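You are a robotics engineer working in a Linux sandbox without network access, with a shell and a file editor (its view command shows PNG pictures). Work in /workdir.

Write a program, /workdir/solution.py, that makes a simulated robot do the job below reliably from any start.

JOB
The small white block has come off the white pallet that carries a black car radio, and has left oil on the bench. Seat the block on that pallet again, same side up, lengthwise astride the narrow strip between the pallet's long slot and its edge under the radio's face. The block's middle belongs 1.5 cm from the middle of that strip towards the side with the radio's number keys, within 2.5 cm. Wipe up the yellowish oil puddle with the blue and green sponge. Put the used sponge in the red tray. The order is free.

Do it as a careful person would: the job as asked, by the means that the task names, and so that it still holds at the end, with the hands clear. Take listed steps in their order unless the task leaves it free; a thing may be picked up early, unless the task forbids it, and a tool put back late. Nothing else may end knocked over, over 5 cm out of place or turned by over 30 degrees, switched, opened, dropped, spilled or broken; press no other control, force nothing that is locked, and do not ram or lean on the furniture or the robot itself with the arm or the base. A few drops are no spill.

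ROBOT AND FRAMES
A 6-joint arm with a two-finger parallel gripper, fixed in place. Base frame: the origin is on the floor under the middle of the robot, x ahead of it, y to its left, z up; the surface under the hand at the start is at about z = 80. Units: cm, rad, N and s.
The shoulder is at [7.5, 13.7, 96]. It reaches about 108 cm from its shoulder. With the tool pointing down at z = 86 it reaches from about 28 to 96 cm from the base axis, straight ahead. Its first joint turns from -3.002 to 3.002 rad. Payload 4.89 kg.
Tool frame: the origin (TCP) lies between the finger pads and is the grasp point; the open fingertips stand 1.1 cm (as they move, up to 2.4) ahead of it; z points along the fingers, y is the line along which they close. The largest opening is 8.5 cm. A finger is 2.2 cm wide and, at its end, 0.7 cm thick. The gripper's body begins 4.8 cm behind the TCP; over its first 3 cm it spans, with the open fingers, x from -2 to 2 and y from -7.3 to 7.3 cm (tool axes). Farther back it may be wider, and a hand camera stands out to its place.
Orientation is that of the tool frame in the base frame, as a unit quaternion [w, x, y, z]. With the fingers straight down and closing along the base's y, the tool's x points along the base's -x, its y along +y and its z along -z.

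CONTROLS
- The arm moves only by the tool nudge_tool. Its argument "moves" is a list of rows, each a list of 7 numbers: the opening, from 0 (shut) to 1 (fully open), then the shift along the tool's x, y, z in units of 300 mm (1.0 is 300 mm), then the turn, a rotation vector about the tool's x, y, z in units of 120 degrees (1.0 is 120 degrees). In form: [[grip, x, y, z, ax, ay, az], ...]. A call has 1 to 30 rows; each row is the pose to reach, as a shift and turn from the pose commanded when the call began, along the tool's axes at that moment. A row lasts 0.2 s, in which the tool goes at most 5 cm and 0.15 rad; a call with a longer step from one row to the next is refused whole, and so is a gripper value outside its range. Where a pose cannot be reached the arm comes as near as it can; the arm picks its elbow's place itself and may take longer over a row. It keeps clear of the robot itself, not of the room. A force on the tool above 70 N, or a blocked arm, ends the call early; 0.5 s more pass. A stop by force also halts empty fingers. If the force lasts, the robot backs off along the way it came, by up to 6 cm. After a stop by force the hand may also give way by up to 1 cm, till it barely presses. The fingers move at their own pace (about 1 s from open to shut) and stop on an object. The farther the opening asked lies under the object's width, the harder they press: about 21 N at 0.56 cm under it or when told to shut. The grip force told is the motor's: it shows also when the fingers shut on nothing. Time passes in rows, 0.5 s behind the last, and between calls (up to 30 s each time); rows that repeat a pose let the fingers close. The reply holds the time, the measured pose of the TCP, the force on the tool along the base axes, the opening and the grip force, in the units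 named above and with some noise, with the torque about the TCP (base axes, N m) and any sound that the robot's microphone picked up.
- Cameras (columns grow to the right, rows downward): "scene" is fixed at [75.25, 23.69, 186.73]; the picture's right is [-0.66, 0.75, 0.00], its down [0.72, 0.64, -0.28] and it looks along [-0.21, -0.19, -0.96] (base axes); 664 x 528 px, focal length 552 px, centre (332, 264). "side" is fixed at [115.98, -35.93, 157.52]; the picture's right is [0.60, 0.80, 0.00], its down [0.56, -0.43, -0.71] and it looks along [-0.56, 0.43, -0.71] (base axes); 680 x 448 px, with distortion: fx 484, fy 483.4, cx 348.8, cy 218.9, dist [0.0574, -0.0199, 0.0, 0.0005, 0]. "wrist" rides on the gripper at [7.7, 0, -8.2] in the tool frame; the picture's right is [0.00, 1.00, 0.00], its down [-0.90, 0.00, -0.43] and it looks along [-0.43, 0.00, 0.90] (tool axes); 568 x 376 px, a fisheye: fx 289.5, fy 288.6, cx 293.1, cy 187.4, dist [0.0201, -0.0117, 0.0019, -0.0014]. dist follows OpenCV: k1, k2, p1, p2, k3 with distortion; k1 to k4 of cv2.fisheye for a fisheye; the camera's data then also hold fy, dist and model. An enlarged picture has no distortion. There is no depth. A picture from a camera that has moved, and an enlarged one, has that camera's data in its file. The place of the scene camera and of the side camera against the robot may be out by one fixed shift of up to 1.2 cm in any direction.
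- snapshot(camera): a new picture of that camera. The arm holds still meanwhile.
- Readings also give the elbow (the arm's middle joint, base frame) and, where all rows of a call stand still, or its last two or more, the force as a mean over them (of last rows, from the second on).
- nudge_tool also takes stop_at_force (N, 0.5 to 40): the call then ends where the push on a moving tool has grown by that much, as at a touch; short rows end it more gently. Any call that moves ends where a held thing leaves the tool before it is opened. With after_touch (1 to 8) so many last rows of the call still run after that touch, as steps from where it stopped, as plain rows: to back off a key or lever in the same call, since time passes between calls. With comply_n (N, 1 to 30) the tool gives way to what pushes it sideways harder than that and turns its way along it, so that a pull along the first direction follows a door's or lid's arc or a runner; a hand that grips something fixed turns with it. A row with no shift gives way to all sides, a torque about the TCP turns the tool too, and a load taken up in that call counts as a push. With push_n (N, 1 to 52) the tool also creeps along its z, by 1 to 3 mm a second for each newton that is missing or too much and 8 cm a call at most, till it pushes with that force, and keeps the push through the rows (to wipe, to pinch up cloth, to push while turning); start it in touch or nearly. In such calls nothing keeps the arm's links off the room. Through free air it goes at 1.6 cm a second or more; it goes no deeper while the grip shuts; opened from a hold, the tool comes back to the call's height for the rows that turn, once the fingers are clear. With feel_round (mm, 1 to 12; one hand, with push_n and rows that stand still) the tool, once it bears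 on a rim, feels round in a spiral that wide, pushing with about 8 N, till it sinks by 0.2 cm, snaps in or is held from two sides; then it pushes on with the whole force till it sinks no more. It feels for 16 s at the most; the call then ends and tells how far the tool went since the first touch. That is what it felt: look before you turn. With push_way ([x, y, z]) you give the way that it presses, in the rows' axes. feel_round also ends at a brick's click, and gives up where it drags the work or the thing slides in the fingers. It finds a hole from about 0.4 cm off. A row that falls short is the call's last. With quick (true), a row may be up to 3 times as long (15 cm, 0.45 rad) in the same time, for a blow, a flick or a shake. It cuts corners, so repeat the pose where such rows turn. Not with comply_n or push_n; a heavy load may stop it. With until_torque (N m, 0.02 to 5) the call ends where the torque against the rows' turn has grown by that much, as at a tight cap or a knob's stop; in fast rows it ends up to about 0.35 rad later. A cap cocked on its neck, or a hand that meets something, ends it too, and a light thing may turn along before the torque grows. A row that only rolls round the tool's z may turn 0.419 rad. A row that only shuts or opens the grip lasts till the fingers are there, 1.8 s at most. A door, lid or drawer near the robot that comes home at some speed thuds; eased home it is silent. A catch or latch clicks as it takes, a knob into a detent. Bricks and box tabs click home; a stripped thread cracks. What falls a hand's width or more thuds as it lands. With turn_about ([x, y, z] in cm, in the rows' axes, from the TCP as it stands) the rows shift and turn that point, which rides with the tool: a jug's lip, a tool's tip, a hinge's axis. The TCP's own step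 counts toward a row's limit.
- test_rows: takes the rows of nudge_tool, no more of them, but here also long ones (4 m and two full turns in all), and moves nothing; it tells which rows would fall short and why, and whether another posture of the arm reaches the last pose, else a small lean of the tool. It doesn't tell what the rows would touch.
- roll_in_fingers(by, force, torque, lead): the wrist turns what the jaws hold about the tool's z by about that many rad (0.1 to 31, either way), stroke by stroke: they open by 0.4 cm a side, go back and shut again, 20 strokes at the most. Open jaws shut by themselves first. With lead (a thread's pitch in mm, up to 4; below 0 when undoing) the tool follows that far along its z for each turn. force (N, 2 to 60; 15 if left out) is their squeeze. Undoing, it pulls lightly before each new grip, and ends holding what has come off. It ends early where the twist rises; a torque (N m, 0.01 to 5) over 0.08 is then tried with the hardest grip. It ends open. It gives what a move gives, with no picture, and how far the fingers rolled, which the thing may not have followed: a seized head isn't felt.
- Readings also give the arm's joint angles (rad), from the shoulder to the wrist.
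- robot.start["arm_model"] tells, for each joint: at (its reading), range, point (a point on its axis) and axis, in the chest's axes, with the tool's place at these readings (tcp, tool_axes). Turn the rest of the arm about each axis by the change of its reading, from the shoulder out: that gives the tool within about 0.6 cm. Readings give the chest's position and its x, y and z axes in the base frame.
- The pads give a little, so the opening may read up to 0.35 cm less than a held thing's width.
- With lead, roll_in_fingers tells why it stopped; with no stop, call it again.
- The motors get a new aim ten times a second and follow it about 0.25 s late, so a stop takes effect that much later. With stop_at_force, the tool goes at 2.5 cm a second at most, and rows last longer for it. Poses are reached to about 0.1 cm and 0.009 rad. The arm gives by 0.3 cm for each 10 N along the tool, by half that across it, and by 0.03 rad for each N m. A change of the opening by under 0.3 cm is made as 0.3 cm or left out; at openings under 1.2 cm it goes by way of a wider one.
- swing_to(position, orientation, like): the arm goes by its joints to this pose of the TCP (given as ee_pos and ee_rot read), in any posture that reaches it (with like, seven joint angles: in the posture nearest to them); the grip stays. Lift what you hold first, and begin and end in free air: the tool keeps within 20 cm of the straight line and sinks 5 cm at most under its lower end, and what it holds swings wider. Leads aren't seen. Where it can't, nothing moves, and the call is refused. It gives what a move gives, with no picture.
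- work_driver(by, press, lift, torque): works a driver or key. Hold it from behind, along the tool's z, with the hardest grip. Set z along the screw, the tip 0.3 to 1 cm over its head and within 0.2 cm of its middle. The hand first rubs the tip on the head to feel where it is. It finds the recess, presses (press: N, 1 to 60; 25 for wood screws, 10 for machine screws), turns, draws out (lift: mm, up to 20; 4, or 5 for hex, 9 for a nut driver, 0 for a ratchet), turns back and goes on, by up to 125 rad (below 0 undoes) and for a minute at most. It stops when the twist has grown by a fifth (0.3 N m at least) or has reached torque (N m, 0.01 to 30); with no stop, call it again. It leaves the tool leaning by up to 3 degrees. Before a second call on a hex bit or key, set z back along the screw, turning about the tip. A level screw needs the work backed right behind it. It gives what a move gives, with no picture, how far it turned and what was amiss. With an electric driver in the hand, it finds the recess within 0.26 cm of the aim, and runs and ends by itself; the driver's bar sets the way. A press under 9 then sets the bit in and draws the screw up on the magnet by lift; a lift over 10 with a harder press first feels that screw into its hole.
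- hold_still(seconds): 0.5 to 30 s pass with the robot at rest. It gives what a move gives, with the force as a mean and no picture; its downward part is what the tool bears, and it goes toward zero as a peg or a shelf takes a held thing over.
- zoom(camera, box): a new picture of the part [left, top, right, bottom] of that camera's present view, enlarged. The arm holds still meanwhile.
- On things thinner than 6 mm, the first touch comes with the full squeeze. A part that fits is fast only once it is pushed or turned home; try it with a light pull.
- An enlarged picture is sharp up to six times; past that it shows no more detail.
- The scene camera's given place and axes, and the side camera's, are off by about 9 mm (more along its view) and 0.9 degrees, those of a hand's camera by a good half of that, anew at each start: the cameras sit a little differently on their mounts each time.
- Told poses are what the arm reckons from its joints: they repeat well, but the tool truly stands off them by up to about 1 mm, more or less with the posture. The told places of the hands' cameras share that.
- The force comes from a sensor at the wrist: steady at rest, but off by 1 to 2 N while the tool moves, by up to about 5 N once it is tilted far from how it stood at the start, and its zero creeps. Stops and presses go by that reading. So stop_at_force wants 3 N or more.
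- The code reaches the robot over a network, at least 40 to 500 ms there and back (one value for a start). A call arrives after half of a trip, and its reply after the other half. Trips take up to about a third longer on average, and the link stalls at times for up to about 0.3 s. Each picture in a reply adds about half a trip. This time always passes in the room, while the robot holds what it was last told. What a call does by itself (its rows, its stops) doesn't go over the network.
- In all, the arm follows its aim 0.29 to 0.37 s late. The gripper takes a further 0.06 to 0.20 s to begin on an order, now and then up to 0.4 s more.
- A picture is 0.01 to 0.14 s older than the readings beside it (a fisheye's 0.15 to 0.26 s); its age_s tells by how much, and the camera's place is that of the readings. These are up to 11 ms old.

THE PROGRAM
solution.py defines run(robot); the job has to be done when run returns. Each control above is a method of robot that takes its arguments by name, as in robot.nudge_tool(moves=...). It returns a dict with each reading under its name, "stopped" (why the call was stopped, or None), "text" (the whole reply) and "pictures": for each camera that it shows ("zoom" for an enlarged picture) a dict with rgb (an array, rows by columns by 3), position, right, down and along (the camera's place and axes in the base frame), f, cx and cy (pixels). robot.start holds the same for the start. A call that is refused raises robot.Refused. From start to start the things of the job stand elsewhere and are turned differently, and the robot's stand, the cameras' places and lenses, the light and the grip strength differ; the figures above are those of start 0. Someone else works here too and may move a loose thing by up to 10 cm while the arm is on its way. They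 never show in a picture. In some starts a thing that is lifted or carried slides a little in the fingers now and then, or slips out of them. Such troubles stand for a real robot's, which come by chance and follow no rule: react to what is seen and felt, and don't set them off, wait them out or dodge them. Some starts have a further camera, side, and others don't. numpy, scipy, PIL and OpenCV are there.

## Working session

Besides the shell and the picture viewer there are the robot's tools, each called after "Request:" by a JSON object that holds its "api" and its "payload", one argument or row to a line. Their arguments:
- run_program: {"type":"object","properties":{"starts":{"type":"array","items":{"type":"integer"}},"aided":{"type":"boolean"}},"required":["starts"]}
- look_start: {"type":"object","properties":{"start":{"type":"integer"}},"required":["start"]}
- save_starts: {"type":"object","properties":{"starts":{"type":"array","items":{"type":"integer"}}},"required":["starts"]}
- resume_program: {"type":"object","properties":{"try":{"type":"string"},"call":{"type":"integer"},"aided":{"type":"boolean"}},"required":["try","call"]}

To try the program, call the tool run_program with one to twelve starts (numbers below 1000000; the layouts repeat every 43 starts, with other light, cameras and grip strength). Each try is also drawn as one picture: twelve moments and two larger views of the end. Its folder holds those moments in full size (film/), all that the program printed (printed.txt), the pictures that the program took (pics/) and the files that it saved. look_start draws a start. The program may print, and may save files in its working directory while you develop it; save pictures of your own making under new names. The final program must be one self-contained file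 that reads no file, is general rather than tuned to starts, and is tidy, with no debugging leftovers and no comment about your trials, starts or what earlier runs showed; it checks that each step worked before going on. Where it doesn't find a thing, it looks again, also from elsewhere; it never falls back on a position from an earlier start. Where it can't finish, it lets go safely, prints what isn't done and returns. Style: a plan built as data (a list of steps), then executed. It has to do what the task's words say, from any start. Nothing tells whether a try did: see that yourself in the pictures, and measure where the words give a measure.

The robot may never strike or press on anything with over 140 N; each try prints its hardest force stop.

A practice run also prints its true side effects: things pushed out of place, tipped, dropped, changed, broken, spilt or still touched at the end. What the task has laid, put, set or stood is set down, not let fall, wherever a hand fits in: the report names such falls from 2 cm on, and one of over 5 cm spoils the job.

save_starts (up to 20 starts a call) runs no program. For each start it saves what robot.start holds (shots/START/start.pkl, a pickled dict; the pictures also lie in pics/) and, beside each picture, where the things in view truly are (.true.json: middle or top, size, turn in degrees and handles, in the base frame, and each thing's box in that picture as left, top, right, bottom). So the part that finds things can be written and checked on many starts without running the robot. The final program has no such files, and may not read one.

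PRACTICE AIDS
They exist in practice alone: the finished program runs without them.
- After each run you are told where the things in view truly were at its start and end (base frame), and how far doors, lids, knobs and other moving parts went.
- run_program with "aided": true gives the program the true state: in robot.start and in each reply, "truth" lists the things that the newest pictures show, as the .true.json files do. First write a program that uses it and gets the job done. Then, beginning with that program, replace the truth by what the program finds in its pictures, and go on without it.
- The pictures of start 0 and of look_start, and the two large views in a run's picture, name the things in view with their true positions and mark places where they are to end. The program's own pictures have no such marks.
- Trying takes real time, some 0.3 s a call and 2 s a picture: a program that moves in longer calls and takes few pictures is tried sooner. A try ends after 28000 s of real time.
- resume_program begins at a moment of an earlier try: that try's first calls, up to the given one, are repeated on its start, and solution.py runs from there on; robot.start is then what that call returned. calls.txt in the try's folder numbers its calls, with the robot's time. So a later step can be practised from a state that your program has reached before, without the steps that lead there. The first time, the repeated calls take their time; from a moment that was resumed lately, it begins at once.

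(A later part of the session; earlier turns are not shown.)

```bash
cd /workdir && ls && wc -l dev/p*.py && cat dev/p1_head.py
```

```text
build.py
dev
dev_bak1
digest.py
exp.py
pics
runs
shots
show.py
solution.py
start0
tab.py
tmp
tools_m.py
  389 dev/p1_head.py
  190 dev/p2_edges.py
  203 dev/p3_arm.py
  740 dev/p4_job.py
   42 dev/p9_debug.py
 1564 total
"""Seat the white block on the radio's pallet, wipe up the oil, put the sponge in the red tray.

Lengths are in cm, angles in rad. A pose is a 4 x 4 matrix in the robot's base frame.
The fixed cameras only say where to look; what is touched is measured with the wrist camera.
"""
import math
from collections import namedtuple
from contextlib import suppress
from itertools import chain, product

import cv2
import numpy as np
from scipy.ndimage import map_coordinates
from scipy.optimize import least_squares
from scipy.spatial.transform import Rotation

BENCH = 80.0
UP = np.array([0.0, 0.0, 1.0])
FINGERS_DOWN = np.diag([-1.0, 1.0, -1.0, 1.0])
FULL_OPENING = 8.5

# Block frame: origin under the block's middle, x towards its lip, y along it, z up.
BLOCK_LENGTH = 5.0
BLOCK_PROFILE = ((-1.3, 0.0), (0.05, 0.0), (0.05, 1.3), (1.3, 1.3), (1.3, 1.8), (-1.3, 1.8))
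BLOCK_SCREW = (-0.4, -0.61, 0.55)
BLOCK_GRIP = np.array([-0.95, 0.0, 1.0])

# Seat frame: the frame of the seated block, whose leg stands against the pallet's edge and
# whose lip lies across the strip. x points to the radio, the number keys are towards -y.
PALLET_EDGE, PALLET_TOP = 0.05, 1.2
SLOT_NEAR, SLOT_FAR, SLOT_LENGTH, SLOT_MIDDLE = 1.1, 2.95, 11.8, 1.5
RAIL_NEAR, RAIL_FAR, RAIL_TOP = -8.4, -1.6, 0.4
RADIO_FACE, RADIO_HALF_WIDTH, RADIO_TOP = 3.8, 16.0, 17.0

SPONGE_SIZES = ((9.0, 6.0, 3.2), (9.0, 3.2, 6.0))
TRAY_SIZE = (16.0, 11.0, 5.5)
TRAY_WALL = 0.3


class Setback(Exception):
    """An action did not have the result it should have; its step starts over."""


class NoWay(Setback):
    """A move was not begun, because it could not be made safely."""


# ---------------------------------------------------------------- geometry

def heading(yaw):
    return np.array([math.cos(yaw), math.sin(yaw), 0.0])


def wrap(angle):
    return (angle + math.pi) % math.tau - math.pi


def frame(position=(0.0, 0.0, 0.0), turn=(0.0, 0.0, 0.0)):
    """The pose with this position and this rotation vector."""
    pose = np.eye(4)
    pose[:3, :3] = cv2.Rodrigues(np.array(turn, float))[0]
    pose[:3, 3] = position
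    return pose


def level(position, yaw):
    return frame(position, (0.0, 0.0, yaw))


def shifted(pose, shift):
    return frame(shift) @ pose


def place(pose, points):
    return np.asarray(points, float) @ pose[:3, :3].T + pose[:3, 3]


def yaw_of(pose):
    """The heading of a block, a tray or the tool, told by its y axis."""
    return math.atan2(-pose[0, 1], pose[1, 1])


def roll_of(pose):
    """How far a block is rolled about its length; above zero, the lip is down."""
    return math.atan2(-pose[2, 0], pose[2, 2])


def turn_between(first, second):
    return Rotation.from_matrix(first[:3, :3].T @ second[:3, :3]).as_rotvec()


def tool_pose(position, yaw, lean=0.0, side=0.0):
    """Fingers down and leaning towards yaw (and to its left by side), the camera behind them."""
    return level(position, yaw) @ frame(turn=(side, -lean, 0)) @ FINGERS_DOWN


def tool_pose_towards(position, yaw, lean, bearing):
    """A tool pose whose fingers lean towards a bearing, whatever its yaw."""
    return tool_pose(position, yaw, lean * math.cos(bearing - yaw), lean * math.sin(bearing - yaw))


def tool_angles(pose):
    """The yaw, lean and side of a tool pose."""
    axis = np.cross(pose[:3, 2], -UP)
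    righting = axis * math.acos(np.clip(-pose[2, 2], -1, 1)) / (np.linalg.norm(axis) + 1e-12)
    yaw = yaw_of(frame(turn=righting) @ pose)
    return yaw, righting @ heading(yaw + math.pi / 2), -righting @ heading(yaw)


def drawn_back(pose, distance):
    return pose @ frame((0.0, 0.0, -distance))


def rounded_rectangle(length, width, radii, per_corner=3):
    """Outline, anticlockwise; radii holds the corner radius at the +x and at the -x end."""
    points = []
    for corner, (sx, sy) in enumerate(((1, 1), (-1, 1), (-1, -1), (1, -1))):
        radius = radii[sx < 0]
        for angle in (corner + np.linspace(0, 1, per_corner)) * math.pi / 2:
            points.append((sx * (length / 2 - radius) + radius * math.cos(angle),
                           sy * (width / 2 - radius) + radius * math.sin(angle)))
    return np.array(points)


def box_points(size, per_corner=3):
    """Lower and upper outline of a box with rounded corners that stands on the origin."""
    outline = rounded_rectangle(size[0], size[1], (0.8, 0.8), per_corner)
    return np.array([(x, y, z) for z in (0.0, size[2]) for x, y in outline])


class Grid:
    """A level raster of points: columns run along x, rows along y."""

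    def __init__(self, centre, half, cell):
        self.cell = cell
        self.corner = np.array([centre[0] - half, centre[1] - half, centre[2]])
        steps = np.arange(0.0, 2 * half + cell / 2, cell)
        x, y = np.meshgrid(steps, steps)
        self.points = self.corner + np.dstack([x, y, np.zeros_like(x)])
        self.shape = x.shape

    def point(self, column, row):
        return self.corner + (column * self.cell, row * self.cell, 0.0)

    def pixels(self, points):
        return (np.asarray(points)[..., :2] - self.corner[:2]) / self.cell

    def disc(self, diameter):
        size = 2 * round(diameter / self.cell / 2) + 1
        return cv2.getStructuringElement(cv2.MORPH_ELLIPSE, (size, size))

    def morph(self, mask, operation, diameter):
        return cv2.morphologyEx(mask.astype(np.uint8), operation, self.disc(diameter)) > 0

    def blobs(self, mask, least, most):
        """The connected parts of a mask whose area lies within these limits (cm2)."""
        count, labels, stats, _ = cv2.connectedComponentsWithStats(mask.astype(np.uint8))
        return [labels == i for i in range(1, count)
                if least <= stats[i, cv2.CC_STAT_AREA] * self.cell ** 2 <= most]

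    def ring(self, blob, inner, outer):
        return (self.morph(blob, cv2.MORPH_DILATE, 2 * outer)
                & ~self.morph(blob, cv2.MORPH_DILATE, 2 * inner))


# ---------------------------------------------------------------- pictures

class View:
    """A picture with its camera.

    mount corrects the told pose of the camera. hidden lists the parts that the hand covers, as
    (left, right, top) in focal lengths from the picture's centre, each reaching to its lower edge.
    past_sponge tells that the sponge in the picture is in the hand, not on the bench.
    """

    def __init__(self, picture, mount=None, hidden=(), past_sponge=False):
        self.rgb = np.asarray(picture["rgb"], np.float32)
        self.told = np.eye(4)
        self.told[:3] = np.column_stack([picture[k] for k in ("right", "down", "along", "position")])
        self.pose = self.told if mount is None else self.told @ mount
        self.focal = np.array([picture["f"], picture.get("fy", picture["f"])])
        self.centre = np.array([picture["cx"], picture["cy"]])
        self.fisheye = picture.get("model") == "fisheye"
        self.dist = picture.get("dist")
        self.hidden, self.past_sponge = hidden, past_sponge

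    @property
    def eye(self):
        return self.pose[:3, 3]

    def project(self, points, pose=None):
        """Pixels of these points; far outside the picture for those out of the lens's field."""
        pose = self.pose if pose is None else pose
        local = (np.asarray(points, float) - pose[:3, 3]) @ pose[:3, :3]
        radius = np.hypot(local[..., :1], local[..., 1:2]) + 1e-9
        angle = np.arctan2(radius, local[..., 2:])
        if self.fisheye:
            bent = angle * np.polyval([*self.dist[::-1], 1.0], angle ** 2)
        else:
            bent = np.tan(angle)
            if self.dist is not None:
                bent = bent * np.polyval([self.dist[4], self.dist[1], self.dist[0], 1.0], bent ** 2)
        pixels = self.centre + self.focal * local[..., :2] / radius * bent
        return np.where(angle < 1.0, pixels, -1e4)

    def ground(self, pixel, height):
        """Where the ray of a pixel of an undistorted picture reaches this height."""
        ray = self.pose[:3, :3] @ [*((pixel - self.centre) / self.focal), 1.0]
        return self.eye + ray * (height - self.eye[2]) / ray[2]

    def shows(self, pixels):
        shown = ((pixels >= 1) & (pixels <= np.array(self.rgb.shape[1::-1]) - 2)).all(axis=-1)
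        u, v = np.moveaxis((pixels - self.centre) / self.focal, -1, 0)
        for left, right, top in self.hidden:
            shown &= (u < left) | (u > right) | (v < top)
        return shown


class Overhead:
    """A view redrawn from above on a grid, white-balanced and sorted by colour."""

    def __init__(self, view, grid):
        self.view, self.grid = view, grid
        rgb = cv2.GaussianBlur(view.rgb, (0, 0), 0.7)
        top = rgb.max(axis=2)
        grey = (top - rgb.min(axis=2) < 0.3 * top) & (top >= 0.55 * np.percentile(top, 90))
        white = np.median(rgb[grey], axis=0) if grey.any() else np.full(3, 200, np.float32)
        pixels = view.project(grid.points).astype(np.float32)
        image = cv2.remap(rgb / white, pixels, None, cv2.INTER_LINEAR)
        self.seen = view.shows(pixels)
        if view.past_sponge:
            self.seen &= ~grid.morph(image.max(axis=2) > 1.2 * image[..., 0] + 0.02, cv2.MORPH_DILATE, 1.6)
        self.image = image * self.seen[..., None]
        r, g, b = self.image.transpose(2, 0, 1)
        self.light = self.image.mean(axis=2)
        greenish = (g - r > 0.16 * g) & (g > 0.15) & (b < 1.04 * g)
        self.green = greenish & (b - r < 0.52 * (g - r))
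        self.belt = greenish & ~self.green
        self.blue = (b > 1.15 * g) & (b > 1.4 * r) & (b > 0.2) & (g < 0.62)
        self.red = (r > 1.4 * g) & (r > 1.4 * b) & (r > 0.25) & (b > 0.6 * g)
        self.sponge = self.green | self.blue
        self.pale = (self.light > 0.6) & (np.ptp(self.image, axis=2) < 0.2 * self.light)
        self.dark = self.seen & (self.light < 0.4) & ~(self.sponge | self.belt | self.red)

    def share(self, mask, region):
        """How much of the visible part of a region lies in a mask."""
        return (mask & region).sum() / max((self.seen & region).sum(), 1)

    def oil(self):
        """Where the bench is tinted olive: less blue than the pale surface around it."""
        weight = self.pale.astype(np.float32)
        window = (round(20 / self.grid.cell),) * 2
        around = cv2.blur(self.image * weight[..., None], window) + 1e-4
        around /= cv2.blur(weight, window)[..., None] + 1e-4
        r, g, b = (self.image / around + 1e-4).transpose(2, 0, 1)
        tint = 1 - b / g
        strong = self.grid.morph(self.seen & ((tint > 0.5) | self.green), cv2.MORPH_DILATE, 1.5)
        return self.seen & ~strong & (tint > 0.075) & (abs(r / g - 0.97) < 0.1) & (g > 0.55)


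# ---------------------------------------------------------------- spotting things by colour

Spot = namedtuple("Spot", "score position detail")


def spot_trays(top):
    grid = top.grid
    red = grid.morph(top.red, cv2.MORPH_CLOSE, 1.5)
    return [Spot(min(blob.sum() * grid.cell ** 2 / 180, 1.0), grid.points[blob].mean(axis=0), None)
            for blob in grid.blobs(grid.morph(red, cv2.MORPH_OPEN, 1.0), 50, 600)]


def spot_sponges(top):
    grid, spots = top.grid, []
    for blob in grid.blobs(grid.morph(grid.morph(top.sponge, cv2.MORPH_CLOSE, 0.8),
                                      cv2.MORPH_OPEN, 2.0), 18, 150):
        area = blob.sum() * grid.cell ** 2
        free = top.share(top.pale | top.red, grid.ring(blob, 1.0, 2.5))
        green = min(0.3 + top.share(top.green, blob), 1.0)
        if free > 0.35:
            spots.append(Spot(min(area / 55, 1.0) * free * green, grid.points[blob].mean(axis=0), None))
    return spots


def spot_puddles(top):
    """Olive patches on clear bench; the detail is the patch's outline."""
    grid, spots = top.grid, []
    oil = top.oil()
    for blob in grid.blobs(grid.morph(grid.morph(oil, cv2.MORPH_CLOSE, 1.5), cv2.MORPH_OPEN, 0.7), 2, 120):
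        points = grid.points[blob]
        hull = cv2.convexHull(points[:, :2].astype(np.float32))
        filled = cv2.fillConvexPoly(np.zeros(grid.shape, np.uint8),
                                    np.round(grid.pixels(hull)).astype(np.int32), 1) > 0
        ring = grid.ring(filled, 0.7, 2.0)
        clear = top.share(top.pale & ~oil, ring)
        if clear > 0.7 and ring.any() and top.seen[ring].mean() > 0.6:
            tint = 1 - top.image[blob][:, 2].mean() / top.image[blob][:, 1].mean()
            score = clear * min(cv2.contourArea(hull) / 15, 1.0) * min(tint / 0.2, 1.0)
            spots.append(Spot(score, grid.points[filled].mean(axis=0), hull[:, 0].astype(float)))
    return spots


def spot_seats(top):
    """Long slots in a white pallet with the black radio beside them; the detail is the seat."""
    grid, spots = top.grid, []
    for blob in grid.blobs(top.belt, 3, 30):
        points = grid.points[blob]
        centre = points.mean(axis=0)
        along, across = np.linalg.svd(points - centre, full_matrices=False)[2][:2]
        length, width = np.ptp(points @ along), np.ptp(points @ across)
        white = top.share(top.light > 0.55, grid.ring(blob, 0.4, 0.9))
        if not (8 < length < 14 and width < 2.8 and white > 0.5):
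            continue
        lengthwise, crosswise = (grid.points - centre) @ along, (grid.points - centre) @ across
        black = [top.share(top.dark, (abs(lengthwise) < 8) & (abs(side * crosswise - 6) < 3.5))
                 for side in (1, -1)]
        if abs(black[0] - black[1]) > 0.2:
            inward = across * np.sign(black[0] - black[1])
            seat = level((*centre[:2], BENCH), math.atan2(inward[1], inward[0]))
            seat = seat @ frame((-(SLOT_NEAR + SLOT_FAR) / 2, -SLOT_MIDDLE, 0))
            spots.append(Spot(abs(black[0] - black[1]) * white, seat[:3, 3], seat))
    return spots


def spot_blocks(top, most=4):
    """Patches of the block's size that are whiter than an even, pale surround."""
    grid = top.grid
    white = top.image.min(axis=2)
    x, y = (Grid((0, 0, 0), 5, grid.cell).points[..., k] for k in (0, 1))
    best = np.full(grid.shape, -1.0, np.float32)
    for yaw in np.arange(0, math.pi, math.pi / 12):
        along = x * math.cos(yaw) + y * math.sin(yaw)
        across = y * math.cos(yaw) - x * math.sin(yaw)
        ends, sides = (abs(across) < 1.2), (abs(along) < 2.4)
        parts = [(abs(along) < 2.2) & (abs(across) < 1.0),
                 ends & (abs(along - 3.6) < 0.6), ends & (abs(along + 3.6) < 0.6),
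                 sides & (abs(across - 2.4) < 0.6), sides & (abs(across + 2.4) < 0.6)]
        middle, *around = [cv2.filter2D(white, -1, (p / p.sum()).astype(np.float32)) for p in parts]
        best = np.maximum(best, np.where(middle > 0.85, middle - np.max(around, axis=0), -1))
    distance = np.hypot(x, y)
    ring = ((distance > 3.7) & (distance < 5)).astype(np.float32)
    seen, total, squares = (cv2.filter2D(top.seen * white ** k, -1, ring / ring.sum()) for k in (0, 1, 2))
    seen = np.maximum(seen, 0.5)
    score = best / (1 + np.maximum(squares / seen - (total / seen) ** 2, 0) / 0.08 ** 2)
    rows, columns = np.nonzero((score == cv2.dilate(score, grid.disc(5))) & (score > 0.02))
    spots = [Spot(float(score[r, c]), grid.point(c, r), None) for r, c in zip(rows, columns)]
    return sorted(spots, key=lambda spot: -spot.score)[:most]


Fit = namedtuple("Fit", "pose size match seen")


def fit_box(top, colour, covers, size, near):
    """The upright box whose outline best matches the patch of a colour next to a point.

    covers marks what may be in front of the box. match is the overlap of patch and outline,
    seen the part of the outline in which the colour shows.
    """
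    grid, eye = top.grid, top.view.eye
    blobs = grid.blobs(grid.morph(colour, cv2.MORPH_OPEN, 0.6), 6, 900)
    if not blobs:
        return None
    gaps = [np.linalg.norm(grid.points[blob][:, :2] - near[:2], axis=1).min() for blob in blobs]
    patch = np.any([blob for blob, gap in zip(blobs, gaps) if gap < min(gaps) + size[1] / 2], axis=0)
    weight = np.where(patch, 1.0, np.where(covers | ~top.seen, 0.0, -1.0)).astype(np.float32)
    position = np.array([*grid.points[patch].mean(axis=0)[:2], BENCH])
    corners = box_points(size)
    yaws = np.arange(0, math.pi, 0.1)
    for _ in range(3):
        trials = []
        for yaw in yaws:
            points = place(level(position, yaw), corners)
            points = eye + (points - eye) * (eye[2] - grid.corner[2]) / (eye[2] - points[:, 2:])
            outline = cv2.convexHull(np.round(grid.pixels(points) * 16).astype(np.int32))
            origin = outline.min(axis=(0, 1)) // 16
            shape = cv2.fillConvexPoly(np.zeros((outline.max(axis=(0, 1)) // 16 - origin + 2)[::-1], np.uint8),
                                       outline - origin * 16, 255, cv2.LINE_AA, 4) > 160
            total = cv2.filter2D(weight, -1, shape.astype(np.float32), anchor=(0, 0),
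                                 borderType=cv2.BORDER_CONSTANT)
            row, column = np.unravel_index(total.argmax(), total.shape)
            trials.append((total[row, column], yaw, (column - origin[0], row - origin[1]), shape, row, column))
        _, yaw, shift, shape, row, column = max(trials, key=lambda trial: trial[0])
        position = position + np.array([*shift, 0]) * grid.cell
        yaws = yaw + np.arange(-0.16, 0.17, 0.02)
    covered = weight[row:row + shape.shape[0], column:column + shape.shape[1]]
    covered = covered[shape[:covered.shape[0], :covered.shape[1]]]
    hits = (covered > 0).sum()
    return Fit(level(position, yaw), size, hits / (patch.sum() + (covered < 0).sum()), hits / shape.sum())
```

```bash
cd /workdir && cat dev/p2_edges.py dev/p3_arm.py
```

```text
# ---------------------------------------------------------------- measuring things by their edges

class Shape:
    """Points along a thing's edges. Where lit is set, the brighter side is left of each edge."""

    def __init__(self, lines, solids=(), lit=False, lowest=-1.0, spacing=0.3):
        points, tangents, lengths = [], [], []
        for line in lines:
            for start, end in zip(np.array(line[:-1], float), np.array(line[1:], float)):
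                length = np.linalg.norm(end - start)
                count = math.ceil(length / spacing - 1e-6)
                points += [start + (end - start) * (k + 0.5) / count for k in range(count)]
                tangents += [(end - start) / max(length, 1e-9)] * count
                lengths += [length / max(count, 1)] * count
        kept = np.array(points)[:, 2] > lowest
        self.points, self.tangents, self.lengths = (np.array(part)[kept] for part in (points, tangents, lengths))
        self.solids, self.lit = np.array(solids), lit
        self.middle = (np.min(points, axis=0) + np.max(points, axis=0)) / 2

    def drawn(self, pose, view):
        """The edge points that a view can see: indices, pixels and normals in the picture."""
        eye = place(np.linalg.inv(pose), view.eye)
        clear = np.ones(len(self.points), bool)
        for low, high in self.solids:
            limits = (np.array([low + 0.03, high - 0.03])[:, None] - self.points) / (eye - self.points + 1e-9)
            clear &= np.maximum(limits.min(axis=0).max(axis=1), 0) > limits.max(axis=0).min(axis=1)
        index = np.nonzero(clear)[0]
        pixels = view.project(place(pose, self.points[index]))
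        along = view.project(place(pose, self.points[index] + 0.01 * self.tangents[index])) - pixels
        along /= np.linalg.norm(along, axis=1, keepdims=True) + 1e-9
        return index, pixels, np.column_stack([along[:, 1], -along[:, 0]])


def block_shape(lowest):
    half = BLOCK_LENGTH / 2
    ends = [[(x, y, z) for x, z in BLOCK_PROFILE + BLOCK_PROFILE[:1]] for y in (-half, half)]
    sides = [[(x, -half, z), (x, half, z)] for x, z in BLOCK_PROFILE]
    (back, foot), (inner, _), _, (tip, under), (_, top), _ = BLOCK_PROFILE
    x, y, radius = BLOCK_SCREW
    screw = [(x, y, top) + radius * heading(a) for a in np.linspace(0, math.tau, 17)]
    solids = [((back, -half, foot), (inner, half, top)), ((back, -half, under), (tip, half, top))]
    return Shape(ends + sides + [screw], solids, lowest=lowest)


def pallet_shape():
    width = SLOT_FAR - SLOT_NEAR
    outline = rounded_rectangle(SLOT_LENGTH, width, (0.4, width / 2), 6)
    slot = [(SLOT_NEAR + width / 2 + b, SLOT_MIDDLE + a, PALLET_TOP) for a, b in outline]
    edge = [(PALLET_EDGE, SLOT_MIDDLE + 7, PALLET_TOP), (PALLET_EDGE, SLOT_MIDDLE - 7, PALLET_TOP)]
    return Shape([slot + slot[:1], edge], lit=True)


BLOCK, BLOCK_BEHIND_RAIL, PALLET = block_shape(-1.0), block_shape(RAIL_TOP + 0.1), pallet_shape()
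BLOCK_CORNERS = np.array([(x, y, z) for x, z in BLOCK_PROFILE for y in (-BLOCK_LENGTH / 2, 0, BLOCK_LENGTH / 2)])
RESTING_ROLLS = (0.0, math.pi / 4, -math.pi / 2, math.pi)


def resting_block(position, yaw, roll):
    """The block with its middle over a point of a surface, lying on it with this roll."""
    pose = frame(turn=(0, 0, yaw)) @ frame(turn=(0, roll, 0))
    middle = place(pose, BLOCK.middle)
    return shifted(pose, np.asarray(position) - (*middle[:2], place(pose, BLOCK_CORNERS)[:, 2].min()))


class CloseUp(View):
    """An enlarged picture of a point, with the steps in its brightness."""

    STEP = 0.012
    DIRECTIONS = 16

    def __init__(self, picture, mount, target):
        super().__init__(picture, mount)
        self.scale = self.focal[0] / ((target - self.eye) @ self.pose[:3, 2])
        light = np.log(self.rgb.mean(axis=2) + 15)
        fine = max(self.scale / 30, 1.3)
        sharp, soft = (np.array(np.gradient(cv2.GaussianBlur(light, (0, 0), blur))[::-1]) * fine
                       for blur in (fine, 3.5 * fine))
        self.slopes = (sharp - soft) * (np.linalg.norm(sharp, axis=0) > np.linalg.norm(soft, axis=0))

    def steps(self, pixels, normals, lit):
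        """How clearly (0 to 1) and how steeply the brightness steps along these normals."""
        slope = np.stack([map_coordinates(s, (pixels[..., 1], pixels[..., 0]), order=1) for s in self.slopes], -1)
        rise = (slope * normals).sum(axis=-1)
        rise = rise if lit else abs(rise)
        return np.clip(rise / self.STEP, 0, 1) * (rise > 0.88 * np.linalg.norm(slope, axis=-1)), rise

    def scan(self, shape, poses, radius):
        """Slides each pose over the picture; gives (score, pose) at its best place, best first."""
        cell = max(round(self.scale / 9), 1)
        reach = round(radius * self.scale / cell)
        strength = np.linalg.norm(self.slopes, axis=0)
        maps = []
        for angle in np.arange(self.DIRECTIONS) * math.tau / self.DIRECTIONS:
            rise = self.slopes[0] * math.cos(angle) + self.slopes[1] * math.sin(angle)
            rise = rise if shape.lit else abs(rise)
            edge = (np.clip(rise / self.STEP / 1.5, 0, 1) * (rise > 0.92 * strength)).astype(np.float32)
            edge = cv2.dilate(cv2.blur(edge, (3, 3)), np.ones((cell + 2, cell + 2)))[::cell, ::cell]
            maps.append(np.pad(edge - 0.5, 2 * reach + 1))
        results = []
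        for pose in poses:
            index, pixels, normals = shape.drawn(pose, self)
            corners = np.round(pixels / cell).astype(int) + reach + 1
            bins = np.round(np.arctan2(normals[:, 1], normals[:, 0]) / math.tau * self.DIRECTIONS).astype(int)
            total = np.zeros((2 * reach + 1,) * 2, np.float32)
            for (u, v), k, length in zip(corners, bins % self.DIRECTIONS, shape.lengths[index]):
                window = maps[k][max(v, 0):v + len(total), max(u, 0):u + len(total)]
                if window.shape == total.shape:
                    total += length * window
            shift = (np.array(np.unravel_index(total.argmax(), total.shape)[::-1]) - reach) * cell
            middle = place(pose, shape.middle)
            moved = self.ground(self.project(middle) + shift, middle[2])
            results.append((total.max(), shifted(pose, moved - middle)))
        return sorted(results, key=lambda result: -result[0])

    def match(self, shape, pose, reach):
        """Pairs edge points of the shape with the picture's edges that lie within reach."""
        index, pixels, normals = shape.drawn(pose, self)
        offsets = np.linspace(-1, 1, 41) * reach * self.scale
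        clarity, rise = self.steps(pixels[:, None] + offsets[:, None] * normals[:, None], normals[:, None], shape.lit)
        peak = np.zeros(rise.shape, bool)
        peak[:, 1:-1] = (rise[:, 1:-1] >= rise[:, :-2]) & (rise[:, 1:-1] > rise[:, 2:])
        merit = peak * clarity * np.sqrt(np.clip(rise, 0, 6 * self.STEP)) * np.exp(-np.linspace(-1, 1, 41) ** 2)
        best = merit.argmax(axis=1)
        weight = (clarity * peak)[np.arange(len(best)), best] * shape.lengths[index]
        return Match(self, shape.points[index], pixels + offsets[best, None] * normals, normals, weight,
                     (shape.lengths[index] * self.shows(pixels)).sum())


Match = namedtuple("Match", "view points pixels normals weights length")
Measure = namedtuple("Measure", "pose score share")

# How far a pose may give while it is fitted: shifts along and turns about x, y and the vertical.
LEVEL = (5.0, 5.0, 0.1, 0.003, 0.003, 1.0)
RESTING = (3.0, 3.0, 0.3, 0.006, 0.006, 0.5)
FREE = (3.0, 3.0, 3.0, 0.2, 0.3, 0.5)
HELD = (1.0, 1.0, 1.0, 0.003, 0.3, 0.003)
FIXED = (0.02, 0.02, 0.02, 0.005, 0.005, 0.005)
MOUNT_GIVE = (0.5, 0.5, 0.5, 0.01, 0.01, 0.01)


def nudged(pose, middle, change):
    """A pose shifted and turned about a point of its own, in level axes of its own heading."""
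    axes = level(place(pose, middle), yaw_of(pose))
    return axes @ frame(change[:3], change[3:6]) @ np.linalg.inv(axes) @ pose


def misfits(match, pose, camera=None):
    """Distances of matched points from their edges, weighted, in units of the usual error."""
    pixels = match.view.project(place(pose, match.points), camera)
    miss = ((pixels - match.pixels) * match.normals).sum(axis=1) / match.view.scale / 0.03
    return miss / np.sqrt(1 + abs(miss) / 2) * np.sqrt(match.weights)


def measure(shape, guess, views, give):
    """Draws a pose onto the edges in the views and tells how much of them it explains."""
    change = np.zeros(6)
    for reach in (0.35, 0.25, 0.15, 0.1):
        matches = [view.match(shape, nudged(guess, shape.middle, change), reach) for view in views]

        def residuals(x):
            pose = nudged(guess, shape.middle, x)
            return np.concatenate([misfits(m, pose) for m in matches] + [x / give])

        change = least_squares(residuals, change, x_scale=(1, 1, 1, 0.3, 0.3, 0.3), max_nfev=8).x
    pose = nudged(guess, shape.middle, change)
    matches = [view.match(shape, pose, 0.08) for view in views]
    found = sum(np.maximum(m.weights - 0.1 * misfits(m, pose) ** 2, 0).sum() for m in matches)
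    length = sum(m.length for m in matches)
    return Measure(pose, (found - 0.5 * length) / len(views), found / max(length, 10 * len(views)))


def recognise(shape, poses, view, radius, give, keep=8):
    """The best fits, in a view, of a shape that stands within radius of one of these poses."""
    scanned = view.scan(shape, poses, radius)
    scanned = view.scan(shape, [pose for _, pose in scanned[:5 * keep]], 0.6)
    fits = [measure(shape, pose, [view], give) for _, pose in scanned[:keep]]
    return sorted(fits, key=lambda fit: -fit.score)


def solve_mount(shape, matches, guess):
    """The correction of the wrist camera's mount under which all views show one level pose."""
    def residuals(x):
        pose, mount = nudged(guess, shape.middle, x), frame(x[6:9], x[9:])
        return np.concatenate([misfits(m, pose, m.view.told @ mount) for m in matches] + [x / (LEVEL + MOUNT_GIVE)])

    result = least_squares(residuals, np.zeros(12), x_scale=(1, 1, 1, 0.1, 0.1, 0.1) * 2)
    error = math.sqrt(2 * result.cost / sum(m.weights.sum() for m in matches))
    return frame(result.x[6:9], result.x[9:]), nudged(guess, shape.middle, result.x), error


# ---------------------------------------------------------------- the arm and the room round it

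def fingertip(opening):
    """How far the fingertips stand ahead of the TCP."""
    return float(np.interp(opening, (0.0, 3.0, 5.0, 6.4, FULL_OPENING), (2.4, 2.35, 2.07, 1.75, 1.1)))


def box_filling(low, high, spacing):
    axes = [np.linspace(a, b, math.ceil((b - a) / spacing) + 1) for a, b in zip(low, high)]
    return np.array(list(product(*axes)))


def fingertip_points(opening):
    tip, half = fingertip(opening), opening / 2
    points = box_filling((-1.1, half, tip), (1.1, half + 1.0, tip), 0.25)
    return np.vstack([points, points * (1, -1, 1)])


def hand_points(opening):
    """Points of the fingers, their links, the gripper's body, its camera and the wrist."""
    tip, half = fingertip(opening), opening / 2
    parts = (((-1.1, half, tip - 4), (1.1, half + 1.35, tip), 1.2),
             ((-1.9, 0, -9), (1.9, min(half + 3.2, 7.3), tip - 4), 2.5),
             ((-5.5, 0, -12.2), (9.7, 1.8, -8.3), 2.5),
             ((-3.8, 0, -18), (3.8, 3.8, -9), 4.0),
             ((-6, 0, -30), (6, 6, -18), 6.0))
    points = np.vstack([box_filling(*part) for part in parts])
    return np.vstack([points, points * (1, -1, 1)])


class Arm:
    """Moves the tool and knows what it can reach."""

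    ROWS = 20
    LAST_JOINT_LIMIT = 2.95

    def __init__(self, robot):
        self.robot = robot
        self.opening = FULL_OPENING
        self.read(robot.start)
        model = robot.start["arm_model"]
        point, axis = np.array(model["point"]), np.array(model["axis"])
        wrist = point[6] + axis[6] * ((point[5] - point[6]) @ axis[6])
        upper_arm, forearm, self.wrist_length = np.linalg.norm(
            np.cross(np.diff([point[1], point[3], point[4], wrist], axis=0), axis[1]), axis=1)
        self.shoulder = point[0] + robot.start["chest position"]
        self.offset = (wrist - point[0]) @ axis[1]
        self.hand_length = np.linalg.norm(model["tcp"] - wrist)
        self.span = upper_arm + forearm - 1.0

    def read(self, reply):
        w, x, y, z = reply["ee_rot"]
        self.pose = frame(reply["ee_pos"], Rotation.from_quat((x, y, z, w)).as_rotvec())
        self.width, self.grip_force = reply["gripper_width"], reply["grasp_force"]
        return reply["stopped"]

    @property
    def holds(self):
        return self.grip_force > 1.5

    def bearing(self, point):
        return math.atan2(point[1] - self.shoulder[1], point[0] - self.shoulder[0])

    def radius(self, point):
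        return math.hypot(point[0] - self.shoulder[0], point[1] - self.shoulder[1])

    def strain(self, poses):
        """How far upper arm and forearm stretch for these poses, and the last joint's angles."""
        poses = np.array(poses)
        y, z = poses[:, :3, 1], poses[:, :3, 2]
        wrist = poses[:, :3, 3] - self.hand_length * z - self.shoulder
        radius = np.maximum(np.hypot(wrist[:, 0], wrist[:, 1]), self.offset)
        angle = np.arctan2(wrist[:, 1], wrist[:, 0]) + np.arccos(self.offset / radius)
        across = np.column_stack([np.cos(angle), np.sin(angle), 0 * angle])
        outward = np.cross(z, across)
        outward /= np.linalg.norm(outward, axis=1, keepdims=True)
        stretch = np.linalg.norm(wrist - self.offset * across - self.wrist_length * outward, axis=1)
        return stretch, np.arctan2((y * outward).sum(axis=1), (y * np.cross(outward, z)).sum(axis=1))

    def reaches(self, poses):
        stretch, last_joint = self.strain(poses)
        return bool(((stretch > 18) & (stretch < self.span) & (abs(last_joint) < self.LAST_JOINT_LIMIT)).all())

    def posture(self, pose):
        """A pose in terms that can be blended without passing the last joint's stop."""
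        yaw, lean, side = tool_angles(pose)
        bearing, last_joint = self.bearing(pose[:3, 3]), self.strain([pose])[1][0]
        twist = wrap(yaw - bearing + last_joint) - last_joint
        return np.array([bearing, self.radius(pose[:3, 3]), pose[2, 3], twist, lean, side])

    def blend(self, start, goal, shares):
        first, last = self.posture(start), self.posture(goal)
        return [tool_pose((*(self.shoulder + radius * heading(bearing))[:2], z), bearing + twist, lean, side)
                for bearing, radius, z, twist, lean, side in first + np.outer(shares, last - first)]

    def between(self, way, pace, turn):
        """Poses along a way, at most pace and turn apart; the way's first pose is left out."""
        poses = []
        for start, goal in zip(way, way[1:]):
            probe = [start] + self.blend(start, goal, (0.25, 0.5, 0.75, 1.0))
            count = 4 * max(max(np.linalg.norm(b[:3, 3] - a[:3, 3]) / pace,
                                np.linalg.norm(turn_between(a, b)) / turn) for a, b in zip(probe, probe[1:]))
            count = math.ceil(count - 0.02)
            poses += self.blend(start, goal, np.arange(1, count + 1) / count) if count > 0 else []
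        return poses or [way[-1]]

    def row(self, pose):
        shift = place(np.linalg.inv(self.pose), pose[:3, 3]) / 30
        turn = turn_between(self.pose, pose) / math.radians(120)
        return [float(value) for value in (self.opening / FULL_OPENING, *shift, *turn)]

    def move(self, *goals, pace=4.0, turn=0.125, **options):
        """Goes through these poses; tells whether a touch ended the move."""
        poses = self.between([self.pose, *goals], pace, turn)
        held = self.holds
        for first in range(0, len(poses), self.ROWS):
            rows = [self.row(pose) for pose in poses[first:first + self.ROWS]]
            stopped = self.read(self.robot.nudge_tool(moves=rows, **options))
            log("move", len(rows), describe(self.pose), self.width, self.grip_force, options, stopped)
            if (held and not self.holds) or (stopped and "left the tool" in stopped):
                raise Setback("the thing slipped out of the fingers")
            if stopped and "as much as was asked" in stopped:
                return True
            if stopped:
                raise Setback(stopped)
        if np.linalg.norm(self.pose[:3, 3] - goals[-1][:3, 3]) > 2.5:
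            raise Setback("the arm fell short of its aim")
        return False

    def feel(self, goal, pace=0.3):
        """Goes gently towards a pose until something is touched."""
        return self.move(goal, pace=pace, turn=0.05, stop_at_force=4.0)

    def jaws(self, opening):
        self.opening = opening
        self.read(self.robot.nudge_tool(moves=[self.row(self.pose)]))
        self.settle()
        log("jaws", opening, self.width, self.grip_force)

    def settle(self):
        self.read(self.robot.hold_still(seconds=0.5))


class Surroundings:
    """The rail, the pallet and the radio, and whatever the wrist camera saw on the bench."""

    HEIGHTS = {"tray": 5.7, "sponge": 3.4, "oil": 2.5, "clutter": 4.0}

    def __init__(self):
        self.seat = None
        self.grid = Grid((20, 0, BENCH + 1), 105, 0.5)
        self.slant = np.full(self.grid.shape, 1.3)
        self.masks = {kind: np.zeros(self.grid.shape, bool) for kind in self.HEIGHTS}
        self.gaps = {kind: np.full(self.grid.shape, 50.0) for kind in self.HEIGHTS}

    def from_seat(self, points):
        return place(np.linalg.inv(self.seat), points)

    def add(self, view):
        """Takes in a view. A slanting one only clears places that were seen from above."""
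        grid, top = self.grid, Overhead(view, self.grid)
        sight = view.eye - grid.points
        slant = np.hypot(sight[..., 0], sight[..., 1]) / sight[..., 2]
        trusted = top.seen & (slant < np.maximum(self.slant, 0.8))
        self.slant[trusted] = slant[trusted]
        odd = top.seen & ((top.light < 0.4) | (np.ptp(top.image, axis=2) > 0.6 * top.light))
        known = grid.morph(top.sponge | top.red | top.belt, cv2.MORPH_DILATE, 2.0)
        found = {"tray": top.red, "sponge": top.sponge, "oil": top.oil(), "clutter": odd & ~known}
        for kind, mask in found.items():
            mask = grid.morph(mask, cv2.MORPH_OPEN, 1.0) & (self.from_seat(grid.points)[..., 0] < RAIL_FAR - 1)
            mask = self.masks[kind] = np.where(trusted, mask, self.masks[kind] & (mask | ~top.seen))
            outside, inside = (cv2.distanceTransform(m.astype(np.uint8), cv2.DIST_L2, 5) for m in (~mask, mask))
            self.gaps[kind] = (np.minimum(outside, 100) - inside) * grid.cell

    def gap(self, kind, points):
        """The level distance of points from things of a kind; below zero within them."""
        column, row = np.clip(np.round(self.grid.pixels(points)).astype(int), 0, self.grid.shape[0] - 1).T
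        return self.gaps[kind][row, column]

    def ground(self, points):
        """The height of bench, rail, belt or pallet under these points."""
        x = self.from_seat(points)[..., 0]
        return BENCH + np.select([x > PALLET_EDGE - 0.1, (x > RAIL_NEAR - 0.3) & (x < RAIL_FAR + 0.1)],
                                 [PALLET_TOP, RAIL_TOP])

    def risk(self, points, ignore=()):
        """Zero where the points are clear of everything, infinite where they meet the radio."""
        if self.seat is None:
            return 0.0
        x, y, z = self.from_seat(points).T
        radio = np.max([RADIO_FACE - x, abs(y) - RADIO_HALF_WIDTH, z - RADIO_TOP], axis=0).min()
        gaps = [np.maximum(self.gap(kind, points), z - height).min()
                for kind, height in self.HEIGHTS.items() if kind not in ignore]
        return math.inf if radio < 1.0 else max(2.2 - radio, 0) + sum(max(1.0 - gap, 0) for gap in gaps)

    def free_spots(self, near, arm):
        """Clear places on the bench within easy reach, the best first."""
        spots = place(self.seat, list(product(range(-30, -13, 2), range(-14, 17, 2), [0])))
        room = np.min([self.gap(kind, spots) for kind in self.HEIGHTS], axis=0)
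        cost = (np.maximum(8 - room, 0) + 0.04 * np.linalg.norm(spots - near, axis=1)
                + [0.1 * max(arm.radius(spot) - 74, 0) for spot in spots])
        return spots[np.argsort(cost)]
```

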